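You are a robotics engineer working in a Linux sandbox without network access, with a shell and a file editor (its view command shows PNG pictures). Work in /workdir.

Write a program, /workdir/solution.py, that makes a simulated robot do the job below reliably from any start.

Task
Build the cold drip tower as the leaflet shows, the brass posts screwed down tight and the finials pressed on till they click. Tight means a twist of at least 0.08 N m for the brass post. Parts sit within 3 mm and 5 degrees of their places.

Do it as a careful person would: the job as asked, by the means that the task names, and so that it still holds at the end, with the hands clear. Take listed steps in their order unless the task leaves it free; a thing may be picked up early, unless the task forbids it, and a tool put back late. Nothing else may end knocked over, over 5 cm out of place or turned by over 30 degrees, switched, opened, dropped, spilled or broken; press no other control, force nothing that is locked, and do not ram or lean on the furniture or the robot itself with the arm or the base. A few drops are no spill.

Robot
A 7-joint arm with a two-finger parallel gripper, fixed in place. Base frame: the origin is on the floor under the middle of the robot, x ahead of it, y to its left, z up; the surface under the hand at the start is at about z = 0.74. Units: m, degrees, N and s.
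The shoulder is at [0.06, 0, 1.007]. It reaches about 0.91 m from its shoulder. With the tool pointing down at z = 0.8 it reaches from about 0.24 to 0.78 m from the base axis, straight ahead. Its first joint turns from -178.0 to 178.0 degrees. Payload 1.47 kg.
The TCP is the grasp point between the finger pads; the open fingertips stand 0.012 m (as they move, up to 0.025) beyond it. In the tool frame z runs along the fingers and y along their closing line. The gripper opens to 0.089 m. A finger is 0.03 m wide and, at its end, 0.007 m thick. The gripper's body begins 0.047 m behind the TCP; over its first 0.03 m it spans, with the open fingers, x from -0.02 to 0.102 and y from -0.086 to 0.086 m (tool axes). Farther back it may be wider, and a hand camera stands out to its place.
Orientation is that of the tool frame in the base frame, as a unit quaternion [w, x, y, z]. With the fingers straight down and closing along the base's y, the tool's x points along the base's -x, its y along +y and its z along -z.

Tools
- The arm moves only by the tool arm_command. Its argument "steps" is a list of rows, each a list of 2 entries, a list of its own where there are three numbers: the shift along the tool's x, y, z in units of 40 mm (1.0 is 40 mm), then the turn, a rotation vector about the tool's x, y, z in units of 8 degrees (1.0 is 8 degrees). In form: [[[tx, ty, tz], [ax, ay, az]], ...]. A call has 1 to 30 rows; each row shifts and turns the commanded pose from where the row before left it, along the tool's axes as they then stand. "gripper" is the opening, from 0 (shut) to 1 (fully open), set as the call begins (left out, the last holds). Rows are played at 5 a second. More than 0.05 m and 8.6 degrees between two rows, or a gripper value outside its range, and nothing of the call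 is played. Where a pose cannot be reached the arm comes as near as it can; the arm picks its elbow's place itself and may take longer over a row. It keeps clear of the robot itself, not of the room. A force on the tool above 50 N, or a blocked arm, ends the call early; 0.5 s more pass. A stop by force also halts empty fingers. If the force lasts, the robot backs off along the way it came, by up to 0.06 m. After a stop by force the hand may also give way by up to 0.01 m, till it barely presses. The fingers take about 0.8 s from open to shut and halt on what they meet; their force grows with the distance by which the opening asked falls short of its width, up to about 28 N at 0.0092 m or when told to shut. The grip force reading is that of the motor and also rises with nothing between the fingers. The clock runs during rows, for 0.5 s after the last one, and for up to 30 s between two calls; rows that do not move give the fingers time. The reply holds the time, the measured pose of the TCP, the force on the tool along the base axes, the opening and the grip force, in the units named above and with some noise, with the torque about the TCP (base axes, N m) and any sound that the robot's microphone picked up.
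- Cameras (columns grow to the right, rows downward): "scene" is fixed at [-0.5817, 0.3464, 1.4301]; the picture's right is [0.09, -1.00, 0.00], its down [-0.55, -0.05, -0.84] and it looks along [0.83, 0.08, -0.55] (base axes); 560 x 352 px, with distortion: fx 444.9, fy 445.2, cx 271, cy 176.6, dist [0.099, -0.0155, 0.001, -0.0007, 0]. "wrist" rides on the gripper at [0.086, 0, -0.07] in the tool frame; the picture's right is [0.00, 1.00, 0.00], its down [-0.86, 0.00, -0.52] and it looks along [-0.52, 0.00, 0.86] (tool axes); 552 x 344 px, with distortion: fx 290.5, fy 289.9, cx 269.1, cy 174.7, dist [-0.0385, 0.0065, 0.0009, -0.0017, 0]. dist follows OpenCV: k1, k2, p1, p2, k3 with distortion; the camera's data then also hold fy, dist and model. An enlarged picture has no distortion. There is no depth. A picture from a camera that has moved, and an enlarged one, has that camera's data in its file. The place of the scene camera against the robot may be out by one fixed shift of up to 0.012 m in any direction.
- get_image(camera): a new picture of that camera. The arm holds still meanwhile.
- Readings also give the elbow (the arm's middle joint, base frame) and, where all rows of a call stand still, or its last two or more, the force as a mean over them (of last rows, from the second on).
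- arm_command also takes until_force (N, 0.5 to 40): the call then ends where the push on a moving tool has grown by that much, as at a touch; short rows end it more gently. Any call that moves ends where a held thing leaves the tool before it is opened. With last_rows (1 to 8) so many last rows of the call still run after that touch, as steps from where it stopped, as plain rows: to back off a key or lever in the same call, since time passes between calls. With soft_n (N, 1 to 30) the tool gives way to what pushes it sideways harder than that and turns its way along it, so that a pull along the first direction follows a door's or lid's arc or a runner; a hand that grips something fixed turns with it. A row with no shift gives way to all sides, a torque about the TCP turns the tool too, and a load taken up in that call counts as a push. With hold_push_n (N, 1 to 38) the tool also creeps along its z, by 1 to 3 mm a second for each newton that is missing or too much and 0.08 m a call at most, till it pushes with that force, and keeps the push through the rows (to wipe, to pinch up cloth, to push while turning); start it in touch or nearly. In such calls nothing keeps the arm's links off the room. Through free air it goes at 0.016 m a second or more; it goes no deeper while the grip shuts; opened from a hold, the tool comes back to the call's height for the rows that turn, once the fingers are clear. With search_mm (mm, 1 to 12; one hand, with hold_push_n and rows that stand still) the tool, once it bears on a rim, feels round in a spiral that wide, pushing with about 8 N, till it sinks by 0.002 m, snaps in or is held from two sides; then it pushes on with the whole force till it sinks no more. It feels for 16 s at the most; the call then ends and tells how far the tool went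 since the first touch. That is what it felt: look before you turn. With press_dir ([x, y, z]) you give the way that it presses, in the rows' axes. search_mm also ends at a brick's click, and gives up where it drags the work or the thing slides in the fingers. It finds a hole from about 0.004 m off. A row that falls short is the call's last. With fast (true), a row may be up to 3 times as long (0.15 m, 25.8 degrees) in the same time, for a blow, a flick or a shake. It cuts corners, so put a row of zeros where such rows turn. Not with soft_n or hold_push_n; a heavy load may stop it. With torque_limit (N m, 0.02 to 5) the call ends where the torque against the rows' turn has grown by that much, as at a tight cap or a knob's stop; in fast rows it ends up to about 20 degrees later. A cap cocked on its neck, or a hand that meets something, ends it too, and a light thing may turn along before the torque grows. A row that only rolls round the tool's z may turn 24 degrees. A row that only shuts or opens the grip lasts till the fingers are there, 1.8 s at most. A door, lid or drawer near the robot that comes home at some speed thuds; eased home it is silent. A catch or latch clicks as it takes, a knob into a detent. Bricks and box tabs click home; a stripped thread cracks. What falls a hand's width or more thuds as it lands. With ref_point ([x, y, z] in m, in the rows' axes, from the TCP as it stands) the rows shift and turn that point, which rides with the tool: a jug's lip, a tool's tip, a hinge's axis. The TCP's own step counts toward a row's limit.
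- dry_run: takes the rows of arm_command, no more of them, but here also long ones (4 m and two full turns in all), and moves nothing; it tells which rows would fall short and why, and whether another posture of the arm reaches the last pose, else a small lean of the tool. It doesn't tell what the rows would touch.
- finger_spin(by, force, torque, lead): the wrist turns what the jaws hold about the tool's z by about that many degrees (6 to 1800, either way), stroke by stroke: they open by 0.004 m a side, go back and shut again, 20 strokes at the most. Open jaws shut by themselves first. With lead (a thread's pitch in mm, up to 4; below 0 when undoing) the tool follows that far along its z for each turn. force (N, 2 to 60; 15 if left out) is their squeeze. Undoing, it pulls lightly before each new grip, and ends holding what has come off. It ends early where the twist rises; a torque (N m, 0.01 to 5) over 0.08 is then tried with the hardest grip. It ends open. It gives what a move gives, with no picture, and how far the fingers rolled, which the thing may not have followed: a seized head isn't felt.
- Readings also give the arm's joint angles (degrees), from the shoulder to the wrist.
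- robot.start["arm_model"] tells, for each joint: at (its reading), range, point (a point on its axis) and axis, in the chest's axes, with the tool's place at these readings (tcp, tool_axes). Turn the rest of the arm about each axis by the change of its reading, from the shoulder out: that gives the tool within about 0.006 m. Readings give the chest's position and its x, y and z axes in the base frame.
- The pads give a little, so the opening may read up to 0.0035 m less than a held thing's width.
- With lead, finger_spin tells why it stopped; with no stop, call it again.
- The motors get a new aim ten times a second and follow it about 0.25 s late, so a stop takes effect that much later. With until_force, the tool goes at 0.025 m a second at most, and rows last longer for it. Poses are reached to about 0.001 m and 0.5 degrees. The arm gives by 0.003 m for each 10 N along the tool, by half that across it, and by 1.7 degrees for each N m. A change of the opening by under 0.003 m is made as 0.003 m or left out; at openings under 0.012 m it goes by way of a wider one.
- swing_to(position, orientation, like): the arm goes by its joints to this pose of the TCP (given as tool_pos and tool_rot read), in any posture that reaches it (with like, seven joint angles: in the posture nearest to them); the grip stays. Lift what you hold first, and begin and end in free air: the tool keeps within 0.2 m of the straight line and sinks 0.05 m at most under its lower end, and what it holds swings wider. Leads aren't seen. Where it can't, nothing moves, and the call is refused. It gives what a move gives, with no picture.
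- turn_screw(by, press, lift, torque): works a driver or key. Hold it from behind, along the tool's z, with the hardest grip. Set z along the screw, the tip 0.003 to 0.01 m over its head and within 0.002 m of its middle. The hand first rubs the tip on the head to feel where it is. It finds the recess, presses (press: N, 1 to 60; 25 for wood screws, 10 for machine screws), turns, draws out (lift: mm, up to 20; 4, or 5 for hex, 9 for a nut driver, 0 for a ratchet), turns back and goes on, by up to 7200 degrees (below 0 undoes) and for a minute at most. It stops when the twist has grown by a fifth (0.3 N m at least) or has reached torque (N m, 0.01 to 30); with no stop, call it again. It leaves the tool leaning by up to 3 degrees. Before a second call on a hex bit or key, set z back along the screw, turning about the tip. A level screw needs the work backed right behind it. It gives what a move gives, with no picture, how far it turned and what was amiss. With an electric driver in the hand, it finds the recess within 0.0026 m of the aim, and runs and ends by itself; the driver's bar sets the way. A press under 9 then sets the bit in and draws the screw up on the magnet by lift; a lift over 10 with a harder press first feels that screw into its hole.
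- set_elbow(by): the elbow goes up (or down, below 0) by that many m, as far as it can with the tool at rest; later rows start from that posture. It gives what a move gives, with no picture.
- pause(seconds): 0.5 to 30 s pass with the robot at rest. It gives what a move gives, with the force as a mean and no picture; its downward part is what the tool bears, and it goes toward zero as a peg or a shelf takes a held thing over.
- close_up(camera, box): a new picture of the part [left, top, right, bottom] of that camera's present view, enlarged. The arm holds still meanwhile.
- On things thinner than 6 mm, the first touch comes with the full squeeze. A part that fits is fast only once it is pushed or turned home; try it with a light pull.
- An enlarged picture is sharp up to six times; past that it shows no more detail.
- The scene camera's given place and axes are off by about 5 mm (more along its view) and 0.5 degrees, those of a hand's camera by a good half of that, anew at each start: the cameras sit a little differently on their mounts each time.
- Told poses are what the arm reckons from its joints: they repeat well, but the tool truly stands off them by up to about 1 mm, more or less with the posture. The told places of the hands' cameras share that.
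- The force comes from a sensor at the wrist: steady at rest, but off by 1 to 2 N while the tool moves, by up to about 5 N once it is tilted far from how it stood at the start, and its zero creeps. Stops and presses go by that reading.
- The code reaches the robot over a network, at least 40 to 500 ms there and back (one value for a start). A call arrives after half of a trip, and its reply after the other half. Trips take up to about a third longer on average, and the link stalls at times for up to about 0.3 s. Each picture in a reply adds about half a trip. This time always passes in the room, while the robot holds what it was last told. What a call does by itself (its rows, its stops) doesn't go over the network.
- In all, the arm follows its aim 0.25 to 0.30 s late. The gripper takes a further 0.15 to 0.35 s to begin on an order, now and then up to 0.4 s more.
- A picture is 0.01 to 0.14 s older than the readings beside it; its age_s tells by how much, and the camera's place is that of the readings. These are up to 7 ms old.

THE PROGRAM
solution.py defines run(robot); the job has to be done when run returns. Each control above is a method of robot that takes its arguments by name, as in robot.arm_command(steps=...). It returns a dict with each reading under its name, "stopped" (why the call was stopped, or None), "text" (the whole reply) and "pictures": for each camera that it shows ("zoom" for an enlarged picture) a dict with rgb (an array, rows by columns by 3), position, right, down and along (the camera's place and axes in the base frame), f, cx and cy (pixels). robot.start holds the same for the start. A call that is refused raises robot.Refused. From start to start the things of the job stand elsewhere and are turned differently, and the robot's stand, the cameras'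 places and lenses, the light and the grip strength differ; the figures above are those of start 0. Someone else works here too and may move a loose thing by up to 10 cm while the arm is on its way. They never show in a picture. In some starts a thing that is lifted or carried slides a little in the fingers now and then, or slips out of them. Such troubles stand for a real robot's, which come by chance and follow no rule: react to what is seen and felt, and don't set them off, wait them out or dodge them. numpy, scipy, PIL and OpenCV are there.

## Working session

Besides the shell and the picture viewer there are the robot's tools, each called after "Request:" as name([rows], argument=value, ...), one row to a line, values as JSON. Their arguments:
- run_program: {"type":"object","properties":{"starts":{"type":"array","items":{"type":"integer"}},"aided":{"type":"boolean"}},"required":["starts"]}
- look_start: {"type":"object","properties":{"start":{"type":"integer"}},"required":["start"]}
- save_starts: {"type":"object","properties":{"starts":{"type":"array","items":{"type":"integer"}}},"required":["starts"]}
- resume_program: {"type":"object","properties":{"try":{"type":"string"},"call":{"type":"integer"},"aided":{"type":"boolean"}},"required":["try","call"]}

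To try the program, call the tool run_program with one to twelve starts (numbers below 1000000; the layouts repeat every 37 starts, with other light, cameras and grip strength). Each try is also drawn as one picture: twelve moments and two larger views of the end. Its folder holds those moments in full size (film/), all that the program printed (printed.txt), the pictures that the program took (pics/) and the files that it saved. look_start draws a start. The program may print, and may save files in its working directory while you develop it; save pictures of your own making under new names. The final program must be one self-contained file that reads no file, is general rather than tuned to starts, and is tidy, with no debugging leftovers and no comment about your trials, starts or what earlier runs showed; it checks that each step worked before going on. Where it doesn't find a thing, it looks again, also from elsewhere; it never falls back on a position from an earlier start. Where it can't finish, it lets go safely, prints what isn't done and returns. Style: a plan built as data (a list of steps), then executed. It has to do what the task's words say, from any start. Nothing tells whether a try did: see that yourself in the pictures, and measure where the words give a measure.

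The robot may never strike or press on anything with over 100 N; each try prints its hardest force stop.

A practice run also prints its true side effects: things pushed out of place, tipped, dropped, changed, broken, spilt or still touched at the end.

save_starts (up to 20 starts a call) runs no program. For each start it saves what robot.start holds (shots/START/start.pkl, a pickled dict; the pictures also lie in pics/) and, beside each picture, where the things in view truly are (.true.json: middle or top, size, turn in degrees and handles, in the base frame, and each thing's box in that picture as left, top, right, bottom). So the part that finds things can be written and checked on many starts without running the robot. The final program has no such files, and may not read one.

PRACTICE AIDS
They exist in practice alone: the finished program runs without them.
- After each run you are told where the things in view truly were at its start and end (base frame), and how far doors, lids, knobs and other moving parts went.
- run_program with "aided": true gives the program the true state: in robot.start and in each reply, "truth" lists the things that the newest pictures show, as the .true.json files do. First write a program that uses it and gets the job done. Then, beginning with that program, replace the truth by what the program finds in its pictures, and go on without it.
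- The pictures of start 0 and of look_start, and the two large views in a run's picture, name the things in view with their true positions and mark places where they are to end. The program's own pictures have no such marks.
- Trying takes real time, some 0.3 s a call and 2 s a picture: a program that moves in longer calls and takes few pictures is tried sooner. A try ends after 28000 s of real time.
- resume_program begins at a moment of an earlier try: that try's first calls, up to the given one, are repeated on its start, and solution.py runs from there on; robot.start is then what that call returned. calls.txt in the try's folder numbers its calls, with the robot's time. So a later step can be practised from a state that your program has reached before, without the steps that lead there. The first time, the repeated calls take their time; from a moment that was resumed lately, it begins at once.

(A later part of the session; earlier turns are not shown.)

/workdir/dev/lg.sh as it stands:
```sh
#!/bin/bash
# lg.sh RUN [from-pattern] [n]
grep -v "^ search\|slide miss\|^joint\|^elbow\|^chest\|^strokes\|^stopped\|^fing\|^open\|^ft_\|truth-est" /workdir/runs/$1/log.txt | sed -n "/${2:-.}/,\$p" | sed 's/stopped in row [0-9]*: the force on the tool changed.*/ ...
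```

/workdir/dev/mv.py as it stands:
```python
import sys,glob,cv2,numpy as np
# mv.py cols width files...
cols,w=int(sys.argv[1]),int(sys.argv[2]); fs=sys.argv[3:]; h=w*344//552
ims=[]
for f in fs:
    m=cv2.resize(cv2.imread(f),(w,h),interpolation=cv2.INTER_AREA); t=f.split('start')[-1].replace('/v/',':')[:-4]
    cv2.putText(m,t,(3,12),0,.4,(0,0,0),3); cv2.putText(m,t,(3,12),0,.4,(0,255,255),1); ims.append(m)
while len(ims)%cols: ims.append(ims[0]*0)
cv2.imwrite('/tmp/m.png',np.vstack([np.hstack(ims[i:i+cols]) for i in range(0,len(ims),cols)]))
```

```bash
cd /workdir && ls runs/015_start5/v/*.jpg | sed -n '1,8p;30,50p' | xargs -n1 basename | tr '\n' ' '; echo; ls runs/015_start11/v/*.jpg | sed -n '22,50p' | xargs -n1 basename | tr '\n' ' '; echo;  ls runs/015_start7/v/*.jpg | tail -14 | xargs -n1 basename | tr '\n' ' '; echo; ls runs/015_start3/v/*.jpg | sed -n '66,110p' | xargs -n1 basename | tr '\n' ' '; ls runs/015_start6/v/*.jpg | tail -4 | xargs -n1 basename | tr '\n' ' '
```

```text
001_pick_brasspost.jpg 002_hand_brasspost.jpg 003_hand_brasspost.jpg 004_hand_brasspost.jpg 005_pick_brasspost.jpg 006_hand_brasspost.jpg 007_seat_base.jpg 008_check_brasspost.jpg 030_check_walnutyoke.jpg 031_pick_brewcylinder.jpg 032_hand_brewcylinder.jpg 033_seat_base.jpg 034_check_brewcylinder.jpg 035_pick_sieve.jpg 036_pick_sieve.jpg 037_pick_sieve.jpg 038_pick_sieve.jpg 039_pick_sieve.jpg 040_pick_sieve.jpg 041_pick_sieve.jpg 
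022_check_flask.jpg 023_pick_walnutyoke.jpg 024_hand_walnutyoke.jpg 025_hand_walnutyoke.jpg 026_hand_walnutyoke.jpg 027_pick_walnutyoke.jpg 028_hand_walnutyoke.jpg 029_hand_walnutyoke.jpg 030_hand_walnutyoke.jpg 031_pick_walnutyoke.jpg 032_pick_walnutyoke.jpg 033_hand_walnutyoke.jpg 034_hand_walnutyoke.jpg 035_hand_walnutyoke.jpg 
080_hand_lid.jpg 081_hand_lid.jpg 082_pick_lid.jpg 083_hand_lid.jpg 084_seat_base.jpg 085_hand_lid.jpg 086_seat_base.jpg 087_hand_lid.jpg 088_seat_base.jpg 089_hand_lid.jpg 090_pick_lid.jpg 091_hand_lid.jpg 092_seat_base.jpg 093_check_lid.jpg 
066_pick_finial.jpg 067_hand_finial.jpg 068_seat_base.jpg 069_hand_finial.jpg 070_hand_finial.jpg 071_seat_base.jpg 072_hand_finial.jpg 073_pick_finial.jpg 074_hand_finial.jpg 075_seat_base.jpg 076_hand_finial.jpg 077_seat_base.jpg 078_hand_finial.jpg 079_pick_finial.jpg 080_pick_finial.jpg 081_hand_finial.jpg 082_seat_base.jpg 083_check_finial.jpg 084_check_finial.jpg 085_pick_valve.jpg 086_pick_valve.jpg 087_hand_valve.jpg 088_seat_base.jpg 089_check_valve.jpg 090_pick_watercylinder.jpg 091_pick_watercylinder.jpg 092_hand_watercylinder.jpg 093_seat_base.jpg 094_check_watercylinder.jpg 095_pick_lid.jpg 096_hand_lid.jpg 097_seat_base.jpg 098_hand_lid.jpg 099_seat_base.jpg 100_check_lid.jpg 086_seat_base.jpg 087_hand_lid.jpg 088_seat_base.jpg 089_check_lid.jpg 
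```

```bash
cd /workdir && python3 dev/mv.py 5 380 runs/015_start5/v/0{02,06,36,37}*.jpg runs/015_start11/v/0{23,24,28,31}*.jpg runs/015_start7/v/0{79,80,83,84,91,93}*.jpg runs/015_start3/v/{066,067,069,070,071,074,075,085,100}*.jpg runs/015_start6/v/089*.jpg
```

```text
(no output)
```

View /tmp/m.png

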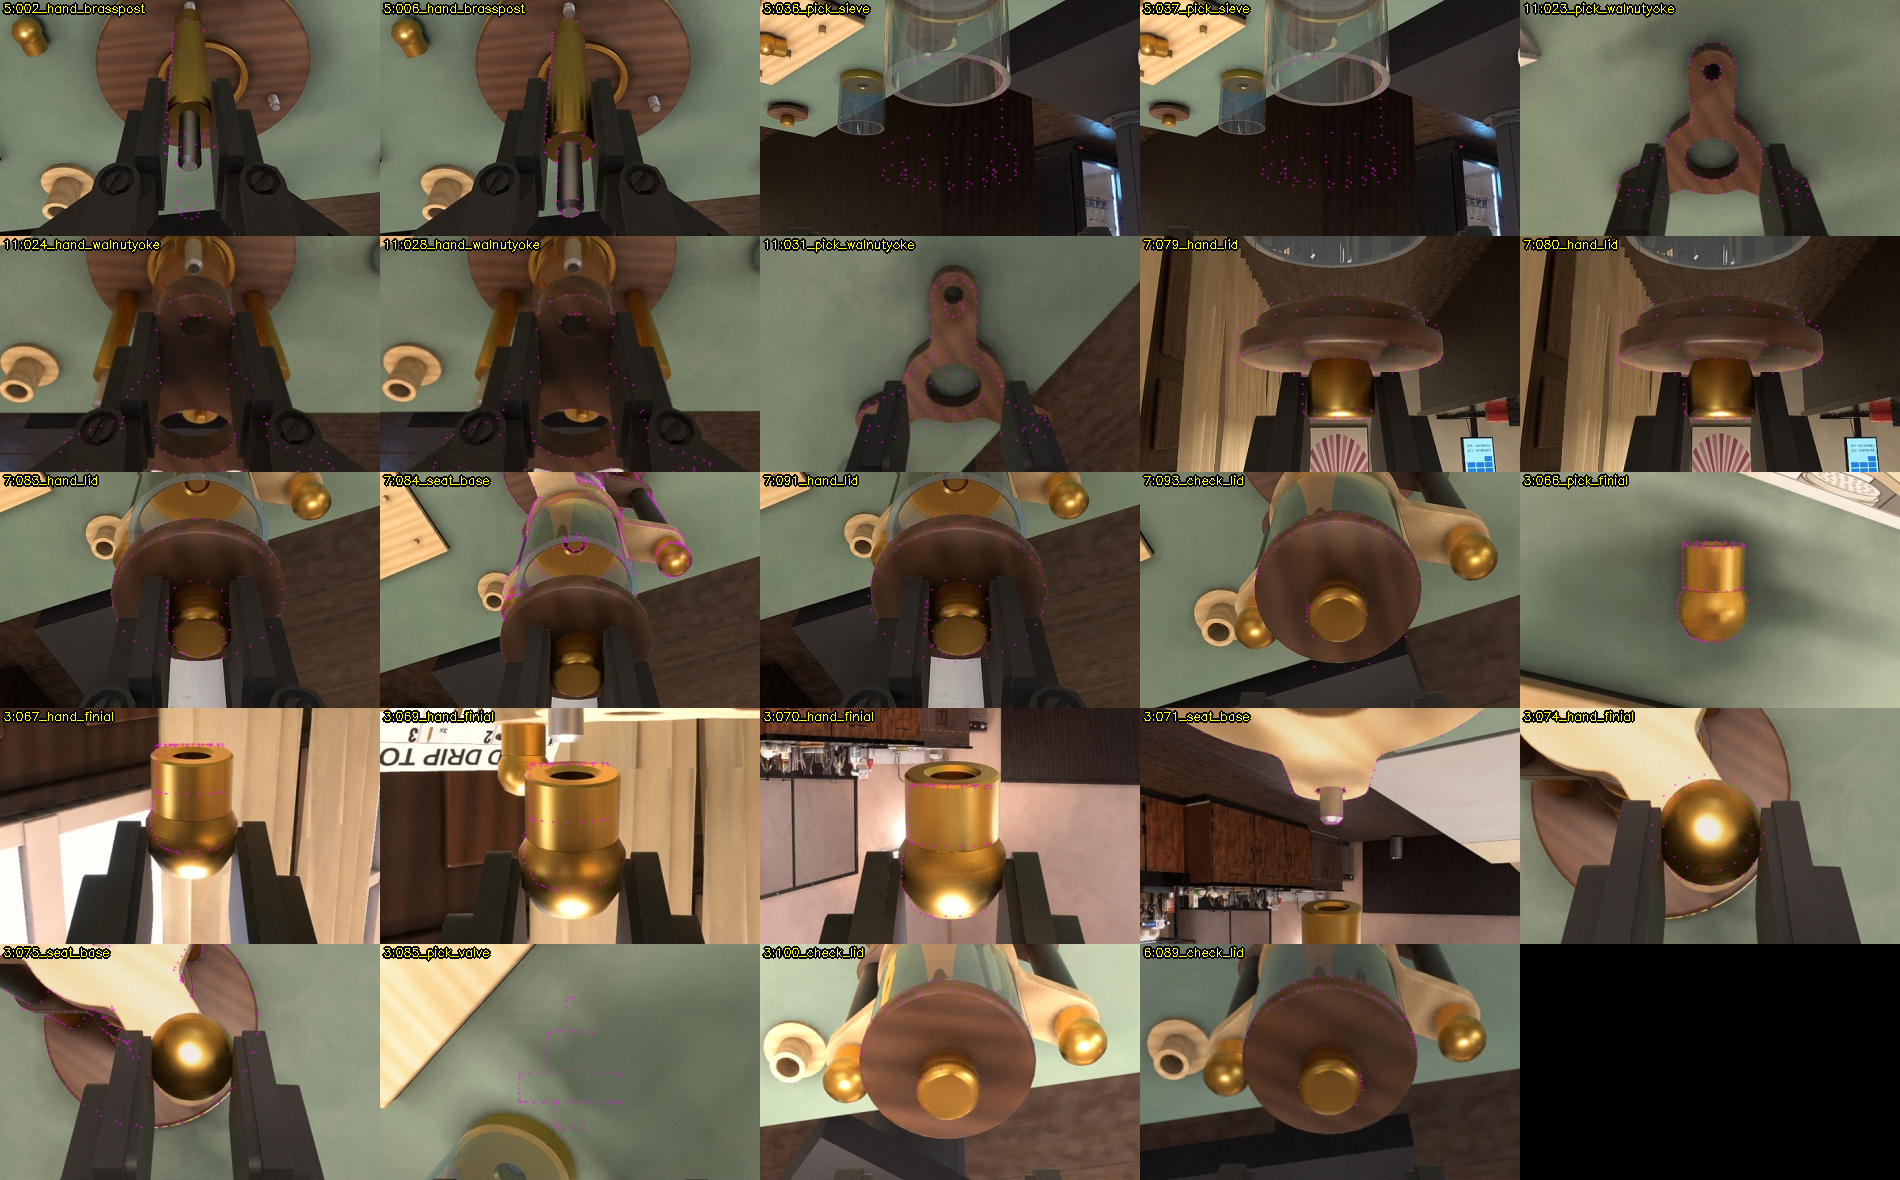

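```bash
cd /workdir && grep -h -A1 "in hand" runs/015_start5/log.txt | head -6 | cut -c1-170; echo; dev/lg.sh 015_start0 "black post at corner 3" 14 | cut -c1-150; echo; grep -A22 "STEP put the finial at corner 3" runs/015_start3/log.txt | grep "way\|in hand\|truth-est\|touch\|searched\|confirm fin" | head -24 | cut -c1-170; echo; sed -n '/STEP put the lid/,$p' runs/015_start7/log.txt | grep "way\|in hand\|truth-est\|touch\|searched\|pushed\|sight\|built" | cut -c1-130 | head -50; sed -n '/STEP put the lid/,$p' runs/015_start6/log.txt | grep "truth-est\|touch\|searched\|pushed\|sight" | cut -c1-130
```

```text
   in hand [0.17 0.13] [([-0.0, -0.1, -0.1], [0.0, 0.3, -0.0]), ([13.8, 0.3, -7.4], [-0.4, -4.1, -0.0])]
      truth-est v/002_hand_brasspost [  0.12   0.29 -16.56] tilt 0 0.3
--
   in hand [0.18 0.14] [([0.1, -0.0, 0.0], [0.1, 0.3, -0.0]), ([13.8, 0.3, -6.2], [-0.2, -5.2, -0.0])]
      truth-est v/003_hand_brasspost [ -0.29   0.07 -16.06] tilt 0 0.3
--

STEP put the black post at corner 3 t 839.5 real 824 calls 360
 way 0.37 to goal tilts [15, 15] 0.018
 confirm black post 0.81 [-0.58 -0.36 0. ]
 gripped 0.018 0.018 [-0.3, 0.4, 0.1]
 in hand [0.51 0.43] [([-0.3, 0.1, -0.2], [-0.0, -0.2, -0.0]), ([-2.8, 0.1, 2.3], [-0.1, 0.4, -0.0])]
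 seat [0.96 0.94 0.81] [ 0.24 -0.3 -0. ]
 touch 1.5 [0.23 0.54 1.5 ] [-0.1, 0.0, 0.3] F
 pushed 1.5 [0.33 0.54 1.5 ] [-0.3, 0.1, 0.4] F
 pushed 1.7 [1.43 1.54 1.7 ] [-2.3, -2.1, 15.5] None
TROUBLE the black post didn't go home
STEP put the black post at corner 3 t 873.3 real 853 calls 377
 way 0.19 to goal tilts [False, 15] 0.018
 in hand [0.53 0.37] [([0.1, -0.1, 0.1], [-0.1, 0.9, -0.0]), ([2.7, -0.0, -0.4], [0.0, -0.4, 0.0])]
 seat [0.96 0.94 0.85] [ 0.48 -0.05 -0. ]

  way 6.11 to goal tilts [8, 75] 0.021
   confirm finial 0.78 [ 0.68 -0.81 -0.13]
      truth-est v/066_pick_finial [-0.05  0.16 -0.19] tilt 85 84.4
   in hand [0.17 0.28] [([0.5, 0.1, 0.3], [-0.0, -0.2, 0.1]), ([-4.9, -0.1, 17.8], [0.1, -13.5, -0.4])]
      truth-est v/067_hand_finial [ -1.45 -18.38  -3.15] tilt 1 13.3
   in hand [0.4  0.09] [([0.1, -0.0, 0.0], [-0.0, 0.3, 0.0]), ([-10.3, 0.3, 14.1], [-0.3, -19.4, 0.3])]
      truth-est v/069_hand_finial [ -1.43 -18.22   1.45] tilt 14 0.4
  way 3.13 to goal tilts [False, 61] 0.021
   in hand [0.43 0.55] [([0.1, 0.0, -0.0], [-0.0, -0.3, 0.0]), ([-1.1, 0.2, -7.1], [-0.5, -1.1, 0.8])]
      truth-est v/070_hand_finial [-3.28 12.09 -3.52] tilt 14 1.7
   in hand [0.65 0.64] [([-0.0, 0.1, -0.1], [-0.0, 0.2, 0.0]), ([0.6, 0.2, -0.5], [0.4, -0.9, -0.8])]
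      truth-est v/072_hand_finial [ 2.09 -3.71 11.58] tilt 100 84.9
  way 5.81 to goal tilts [40, 45] 0.021
   confirm finial 0.67 [1.09 0.27 0.12]
      truth-est v/073_pick_finial [ 2.4  -6.57 -0.36] tilt 82 83.6
   in hand [0.82 0.81] [([-0.1, 0.1, -0.0], [0.0, 0.1, 0.0]), ([-1.0, 0.2, -0.7], [-0.0, 0.4, -0.0])]
      truth-est v/074_hand_finial [-0.89  0.18 -7.15] tilt 6 0.3
   touch 8.8 [ 0.96 -0.35  8.86] [-0.4, -0.6, 1.5] stopped in row 7: the force on the tool changed by as much as was asked; the commanded pose now lies on the row's line,
   searched 8.6 [0.26 1.05 8.56] [-0.3, -1.2, 7.5] None
  way 3.89 to goal tilts [False, 45] 0.021
   in hand [0.76 0.73] [([-0.1, 0.0, -0.0], [-0.0, 0.0, -0.0]), ([0.6, -0.0, -0.9], [0.1, 11.1, 0.1])]
      truth-est v/076_hand_finial [-0.8   0.71 -6.46] tilt 6 0.4
   touch 9.0 [0.39 0.08 9.01] [-0.6, -1.0, 1.1] stopped in row 6: the force on the tool changed by as much as was asked; the commanded pose now lies on the row's line, as
   searched 8.5 [-0.01  0.28  8.51] [0.3, -1.2, 7.3] None

  way 4.49 to goal tilts [45, 45] 0.02
      truth-est v/078_pick_lid [ 0.85 -0.14 -0.5 ] tilt 0 0.0
   in hand [0.32 0.29] [([-0.4, -0.0, -0.0], [-0.1, 0.5, 0.2]), ([0.7, -0.4, -4.0], [0.9, 2.4, -0.8])]
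      truth-est v/079_hand_lid [-0.1   0.26  0.07] tilt 0 0.7
  way 2.34 to goal tilts [False, 45] 0.02
   in hand [0.35 0.33] [([-0.3, 0.0, 0.1], [-0.1, 0.7, 0.1]), ([-2.0, 0.3, 1.8], [0.0, 2.4, -0.0])]
      truth-est v/080_hand_lid [ 0.33  0.22 -0.39] tilt 0 0.7
   in hand [0.57 0.56] [([-0.6, 0.0, -0.2], [-0.0, 0.3, 0.1]), ([-3.2, 0.5, 2.7], [0.4, -1.4, -0.4])]
      truth-est v/081_hand_lid [ 0.03 -0.39  0.08] tilt 0 0.2
  way 0.01 to goal tilts [0, 0] 0.02
      truth-est v/082_pick_lid [-0.64  0.3  -0.5 ] tilt 0 0.0
   in hand [0.61 0.62] [([-0.3, 0.2, 0.1], [-0.1, 0.9, 0.0]), ([-3.0, 0.2, 3.5], [0.3, 1.1, -0.0])]
      truth-est v/083_hand_lid [ 3.44 -1.44  3.12] tilt 0 1.1
   in hand [0.73 0.67] [([0.2, 0.1, -0.0], [0.0, 0.2, -0.0]), ([0.2, 0.2, -0.0], [0.3, -0.6, -0.0])]
      truth-est v/085_hand_lid [ 3.63 -1.08  3.42] tilt 1 0.2
   touch -5.1 [-0.28  0.35 -5.11] [-0.9, -0.8, -0.7] None
  way 0.0 to goal tilts [False, 1] 0.02
   in hand [0.68 0.68] [([-0.0, 0.0, -0.3], [-0.0, 0.1, -0.0]), ([-1.1, -0.2, 0.8], [0.7, -0.0, -0.0])]
      truth-est v/087_hand_lid [ 2.86 -1.03  3.55] tilt 1 0.2
   touch -5.1 [-0.08  0.44 -5.15] [-0.8, -0.6, -0.5] None
   in hand [0.88 0.84] [([0.6, 0.1, -0.0], [-0.1, 0.2, 0.0]), ([1.5, 0.2, -0.8], [-0.4, -1.3, 0.1])]
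      truth-est v/089_hand_lid [ 1.75 -2.16  2.75] tilt 1 0.1
  way 0.01 to goal tilts [0, 0] 0.02
      truth-est v/090_pick_lid [ 2.07 -1.6  -0.5 ] tilt 0 0.0
   in hand [0.63 0.61] [([0.4, 0.2, 0.4], [0.0, 0.7, 0.0]), ([-0.3, 0.5, 1.9], [-0.2, 1.5, -0.0])]
      truth-est v/091_hand_lid [ 1.55 -0.37  1.16] tilt 0 0.6
   touch -3.3 [ 0.51  0.38 -3.36] [-0.9, -0.7, 2.5] None
   sighting lid 0.74 [-0.26 -0.41 -3.27] 1.0
      truth-est v/093_check_lid [ 1.84 -0.66  0.77] tilt 0 1.0
   built brass post [0.79]
   built brass post [0.73]
   built brass post [0.8]
   built flask [0.38]
   built walnut yoke [0.67]
   built sieve [0.38]
   built spreader [0.52]
   built black post [0.88]
   built black post [0.55]
   built black post [0.67]
   built maple yoke [0.68]
   built finial [0.63]
   built finial [0.59]
   built finial [0.59]
      truth-est v/084_pick_lid [ 0.28  0.37 -0.5 ] tilt 0 0.0
      truth-est v/085_hand_lid [ 0.69  0.3  -0.93] tilt 0 3.6
      truth-est v/087_hand_lid [ 0.31  0.25 -0.27] tilt 4 0.4
   touch -2.2 [ 0.33 -0.74 -2.14] [-0.6, 0.1, 3.1] None
   sighting lid 0.81 [ 1.09 -0.25 -4.43] 1.8
      truth-est v/089_check_lid [1.98 0.42 1.94] tilt 0 1.8
```

```bash
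cd /workdir && ls && wc -l src/*.py dev/*.py && cat build.sh && cat src/a_shapes.py
```

```text
__pycache__
build.sh
dev
mont.py
pics
runs
shots
solution.py
src
start0
   287 src/a_shapes.py
   232 src/b_vision.py
   164 src/c_search.py
   212 src/d_motion.py
   164 src/e_holds.py
   268 src/f_job.py
   311 src/g_build.py
    14 src/h_run.py
    14 dev/e1.py
    34 dev/e2.py
    22 dev/e3.py
    37 dev/e4.py
    48 dev/e5.py
    19 dev/e6.py
    36 dev/e7.py
     6 dev/e8.py
     9 dev/full.py
    51 dev/hooks.py
    69 dev/lib0.py
    78 dev/lib1.py
    59 dev/meas.py
     9 dev/mv.py
     1 dev/none.py
    34 dev/plan_test.py
    12 dev/prof.py
     9 dev/show.py
    15 dev/t1.py
    53 dev/t2.py
    11 dev/top.py
  2278 total
#!/bin/bash
# usage: build.sh [dev files...]   (no args: final)
cd /workdir
if [ $# -eq 0 ]; then cat src/*.py | grep -v '#DEV' > solution.py; else cat src/*.py dev/hooks.py "$@" > solution.py; fi
python3 -m py_compile solution.py && wc -l solution.py
"""Builds the cold drip tower of the leaflet.

The wrist camera finds every thing by matching the edges of a model of it. The steps of PLAN are then done
one by one: look again, choose a hold that is free at both ends, carry, set down by touch, check.
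Lengths are in metres and angles in degrees, except that shapes and holds are written in millimetres.
"""
from collections import Counter, namedtuple
from contextlib import suppress
from copy import copy
from dataclasses import dataclass
from functools import cache, cached_property
from itertools import product

import cv2
import numpy as np
from scipy.ndimage import maximum_filter1d, uniform_filter1d
from scipy.spatial.transform import Rotation, Slerp

cv2.setNumThreads(1)

MM = 0.001
TABLE = 0.74
X, Y, Z = np.eye(3)


# ---------------------------------------------------------------- poses (4 x 4 matrices)

def shift(offset):
    pose = np.eye(4)
    pose[:3, 3] = offset
    return pose


def turn(axis, degrees=1.0):
    pose = np.eye(4)
    pose[:3, :3] = Rotation.from_rotvec(np.radians(degrees) * np.asarray(axis)).as_matrix()
    return pose


def inverse(pose):
    return np.linalg.inv(pose)


def carry(poses, points):
    """The points as moved by a pose, or by each of several."""
    return points @ np.swapaxes(poses[..., :3, :3], -1, -2) + poses[..., None, :3, 3]


def norm(vectors):
    return np.linalg.norm(vectors, axis=-1)


def unit(vectors):
    return vectors / np.maximum(norm(vectors), 1e-12)[..., None]


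def rotation_vector(start, end):
    return Rotation.from_matrix(start[:3, :3].T @ end[:3, :3]).as_rotvec(degrees=True)


def angle(a, b):
    return np.degrees(np.arccos(np.clip((unit(a) * unit(b)).sum(-1), -1, 1)))


def spaced(start, end, step):
    """Middles of equal pieces, none longer than step, of the line from start to end."""
    count = max(1, int(np.ceil(np.linalg.norm(np.subtract(end, start)) / step)))
    return np.linspace(start, end, 2 * count + 1)[1::2]


# ---------------------------------------------------------------- solids

class Outline:
    """Signed distance to closed plane curves, negative inside."""
    MARGIN = 100

    def __init__(self, loops):
        corners = np.vstack(loops)
        self.cell = max(0.25, np.ptp(corners, axis=0).max() / 500)
        self.low = corners.min(0) - self.MARGIN
        size = ((corners.max(0) + self.MARGIN - self.low) / self.cell).astype(int)
        inside = np.zeros(size[::-1], np.uint8)
        cv2.fillPoly(inside, [np.int32(16 * (loop - self.low) / self.cell) for loop in loops], 1, shift=4)
        outer, inner = (cv2.distanceTransform(m, cv2.DIST_L2, 5) for m in (1 - inside, inside))
        self.table = np.float16((outer - inner + inside) * self.cell)

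    def __call__(self, a, b):
        column, row = (((v / MM - low) / self.cell + 0.5).astype(int).clip(0, size - 1)
                       for v, low, size in zip((a, b), self.low, self.table.shape[::-1]))
        return self.table[row, column].astype(float) * MM


class Turned:
    """A body of revolution about z; the profile (r, z) runs with the material on its left.

    Each short piece of its edges is a row of four vectors: place, run, and the normals of the faces that meet.
    """

    def __init__(self, profile, place=np.eye(4), glass=False):
        profile = np.array(profile, float)
        self.place, self.glass = place, glass
        self.outline = Outline([profile, profile * [-1, 1]])
        step = np.clip(np.ptp(profile, axis=0).max() / 20, 1.5, 4)
        normals = unit(np.diff(profile, axis=0))[:, ::-1] * [1, -1]
        edges = []
        for corner, before, after in zip(profile[1:], normals, normals[1:]):
            around = spaced(0, 2 * np.pi, min(step / corner[0], 0.4))
            level = self.swept([2 * np.pi * corner[0] / len(around), 0], around + np.pi / 2)
            edges.append([self.swept(corner, around), level, self.swept(before, around), self.swept(after, around)])
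        around, half = np.radians(np.arange(0, 360, 7.5)), np.radians(3.75)
        for start, end, normal in zip(profile, profile[1:], normals):
            points = spaced(start, end, step)
            for point in points:
                edges.append([self.swept(point, around), self.swept((end - start) / len(points), around),
                              self.swept(normal, around - half), self.swept(normal, around + half)])
        self.edges = np.concatenate([np.stack(edge, 1) for edge in edges])

    @staticmethod
    def swept(point, around):
        return np.column_stack([point[0] * np.cos(around), point[0] * np.sin(around), point[1] + 0 * around])

    def distance(self, points):
        return self.outline(np.hypot(points[..., 0], points[..., 1]), points[..., 2])


class Slab:
    """A plate from z = 0 to its thickness; the loops (x, y) run with the material on their left."""

    def __init__(self, loops, thickness, place=np.eye(4)):
        loops = [np.array(loop, float) for loop in loops]
        self.place, self.half, self.glass = place, thickness * MM / 2, False
        self.outline = Outline(loops)
        step = max(3, np.ptp(loops[0], axis=0).max() / 40)
        edges = []
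        for loop in loops:
            corners = np.column_stack([loop, np.zeros(len(loop))])
            ends = np.roll(corners, -1, axis=0)
            normals = np.cross(unit(ends - corners), Z)
            for start, end, normal, before in zip(corners, ends, normals, np.roll(normals, 1, axis=0)):
                points, heights = spaced(start, end, step), spaced(0, thickness, step)
                for point in points:
                    edges.append([point, (end - start) / len(points), normal, -Z])
                    edges.append([point + thickness * Z, (end - start) / len(points), normal, Z])
                edges += [[start + z * Z, thickness / len(heights) * Z, before, normal] for z in heights]
        self.edges = np.array(edges)

    def distance(self, points):
        beside = self.outline(points[..., 0], points[..., 1])
        above = np.abs(points[..., 2] - self.half) - self.half
        return np.minimum(np.maximum(beside, above), 0) + np.hypot(beside.clip(0), above.clip(0))


class Shape:
    """A solid made of pieces, and of faint ones that aren't looked for in pictures.

    It looks the same after a turn by `period` about z (0: after any turn).
    """

    def __init__(self, *pieces, faint=(), period=0):
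        self.pieces, self.period = (*pieces, *faint), period
        edges = []
        for piece in pieces:
            placed = piece.edges @ piece.place[:3, :3].T
            placed[:, 0] = placed[:, 0] * MM + piece.place[:3, 3]
            edges.append(placed)
        self.points, self.ways, *self.normals = np.concatenate(edges).transpose(1, 0, 2)
        self.sharp = angle(*self.normals) > 35
        self.outward = unit(sum(self.normals))
        self.skin = self.points[np.unique(np.round(self.points / 0.006), axis=0, return_index=True)[1]]
        self.core = 0.35 * self.skin.mean(0) + 0.65 * self.skin[np.int32(spaced(0, len(self.skin), len(self.skin) / 17))]
        self.height = self.points[:, 2].max()
        self.radius = norm(self.points[:, :2]).max()
        self.size = np.hypot(2 * self.radius, self.height)

    def distance(self, points, with_glass=True):
        return np.min([piece.distance((points - piece.place[:3, 3]) @ piece.place[:3, :3])
                       for piece in self.pieces if with_glass or not piece.glass], axis=0)

    def resting(self, tilt):
        """Its pose on a level support at z = 0, with its middle over the origin."""
        pose = turn(Y, tilt) @ shift(-self.height / 2 * Z)
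        return shift(-carry(pose, self.points)[:, 2].min() * Z) @ pose

    @cached_property
    def stable_tilts(self):
        """The tilts at which it stays on a level support; upright comes first."""
        tilts = [0]
        if not self.period:
            section = np.float32([norm(self.points[:, :2]), self.points[:, 2]]).T
            hull = cv2.approxPolyDP(cv2.convexHull(np.vstack([section, section * np.float32([-1, 1])])), 3e-4, True)
            mass = [0, self.skin[:, 2].mean()]
            for start, end in zip(hull[:, 0], np.roll(hull[:, 0], -1, axis=0)):
                way = unit(end - start)
                tilt = np.degrees(np.arctan2(abs(way[1]), way[0]))
                footing = min(way @ (mass - start), way @ (end - mass))
                if way[1] > -0.01 and way[0] < 0.99 and footing > 0.1 * self.resting(tilt)[2, 3]:
                    tilts.append(tilt)
        return tilts

    def yaws(self, tilt, step):
        """Turns about the vertical, `step` apart, that give all the ways it can look at that tilt."""
        return spaced(0, self.period or (360 if 1 < tilt < 179 else 0), step)


@dataclass(eq=False)
class Thing:
    """A shape in a place; the origin of a part is the middle of its foot."""
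    kind: str
    pose: np.ndarray

    @property
    def shape(self):
        return SHAPES[self.kind]

    @property
    def middle(self):
        return self.pose[:3, 3] + self.pose[:3, 2] * self.shape.height / 2

    @property
    def skin(self):
        return carry(self.pose, self.shape.skin)

    def distance(self, points, with_glass=True):
        return self.shape.distance((points - self.pose[:3, 3]) @ self.pose[:3, :3], with_glass)


def arc(radius, first, last, centre=(0, 0)):
    around = np.radians(spaced(first, last, min(20, 170 / radius)))
    return np.column_stack([np.cos(around), np.sin(around)]) * radius + centre


def rectangle(left, near, right, far):
    return [(left, near), (right, near), (right, far), (left, far)]


def pegs(radius, height, feet):
    peg = Turned([(0, 0), (radius, 0), (radius, height - 1), (radius - 1, height), (0, height)])
    for foot in feet:
        peg.place = shift(np.array(foot) * MM)
        yield copy(peg)


def post(shoulder):
    top = shoulder + 23
    return Shape(Turned([(0, 14), (4.5, 14), (4.5, 0), (8.4, 0), (9, 0.6), (9, shoulder - 0.6), (8.4, shoulder),
                         (4, shoulder), (4, top - 2), (2.5, top), (0, top)]))


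def yoke(bore):
    arm = np.vstack([arc(31.5, -60, -24.4), [(28.7, -13), (62, -13)], arc(13, -90, 90, (62, 0)),
                     [(62, 13), (28.7, 13)], arc(31.5, 24.4, 60)])
    thirds = [turn(Z, degrees)[:2, :2].T for degrees in (0, 120, 240)]
    holes = [arc(5, 360, 0, (62, 0)) @ third for third in thirds]
    return Shape(Slab([np.vstack([arm @ third for third in thirds]), arc(bore, 360, 0), *holes], 12), period=120)


CORNERS = [turn(Z, degrees) @ shift(62 * MM * X) for degrees in (0, 120, 240)]
SHAPES = {
    "base": Shape(Turned([(0, 0), (85, 0), (85, 22.5), (83.5, 24), (34.8, 24), (34.8, 30), (31, 30), (30, 24),
                          (0, 24)]),
                  *pegs(4, 13.2, [corner[:3, 3] / MM + 24 * Z for corner in CORNERS]), period=120),
    "rack": Shape(Slab([rectangle(-100, -95, 100, 95)], 12),
                  faint=pegs(3.7, 8, product((-70, 0, 70), (-65, 0, 65), [12])), period=180),
    "leaflet": Shape(Slab([rectangle(-210, 0, 210, 300)], 3, turn(X, 60)),
                     Slab([rectangle(-210, 0, 210, 186)], 2), period=360),
    "robot": Shape(Turned([(0, 0), (70, 0), (70, 180), (95, 220), (95, 320), (0, 320)])),
    "cup": Shape(Turned([(0, 0), (30, 0), (30, 7), (16, 7), (16, 37), (10.5, 37), (10.5, 7), (0, 7)])),
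    "brass post": post(88),
    "black post": post(105),
    "walnut yoke": yoke(17.7),
    "maple yoke": yoke(9.8),
    "flask": Shape(Turned([(0, 0), (26.5, 0), (28, 1.5), (28, 46), (19.7, 62), (19.7, 72), (17, 72), (17, 62),
                           (0, 62)])),
    "brew cylinder": Shape(Turned([(0, 0), (16.5, 0), (16.5, 14), (26, 14), (26, 68.5), (23, 68.5), (23, 14.1),
                                   (0, 14.1)], glass=True),
                           Turned([(26, 18), (26, 16), (27, 16), (27, 20), (26, 20), (26, 18)])),
    "sieve": Shape(Turned([(0, 0), (20.5, 0), (22, 1.5), (22, 34), (27, 34), (27, 43), (19.3, 43), (18.3, 42),
                           (18.3, 3), (0, 3)])),
    "spreader": Shape(Turned([(0, 0), (17.5, 0), (17.5, 7.5), (24, 7.5), (24, 17), (0, 17)])),
    "finial": Shape(Turned([(0, 12), (4.3, 12), (4.3, 1.2), (5.5, 0), (8.5, 0), (9, 0.5), (9, 12.5), (8.5, 12.5),
                            (10.5, 16.5), (10.5, 22), (8, 27), (3.5, 29), (0, 29)])),
    "valve": Shape(Turned([(0, 0), (1.5, 0), (3, 13), (8, 13), (9, 14), (9, 29), (19, 29), (19, 39), (6, 39),
                           (6, 47.5), (4.5, 49), (0, 49)])),
    "water cylinder": Shape(Turned([(7, 5), (7, 0), (29, 0), (29, 10), (7, 10), (7, 5)]),
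                            Turned([(29, 10), (29, 68), (26, 68), (26, 10)], glass=True)),
    "lid": Shape(Turned([(0, 0), (24.5, 0), (24.5, 5), (29, 5), (29, 13), (10, 13), (10, 27), (8, 29), (0, 29)])),
}
```

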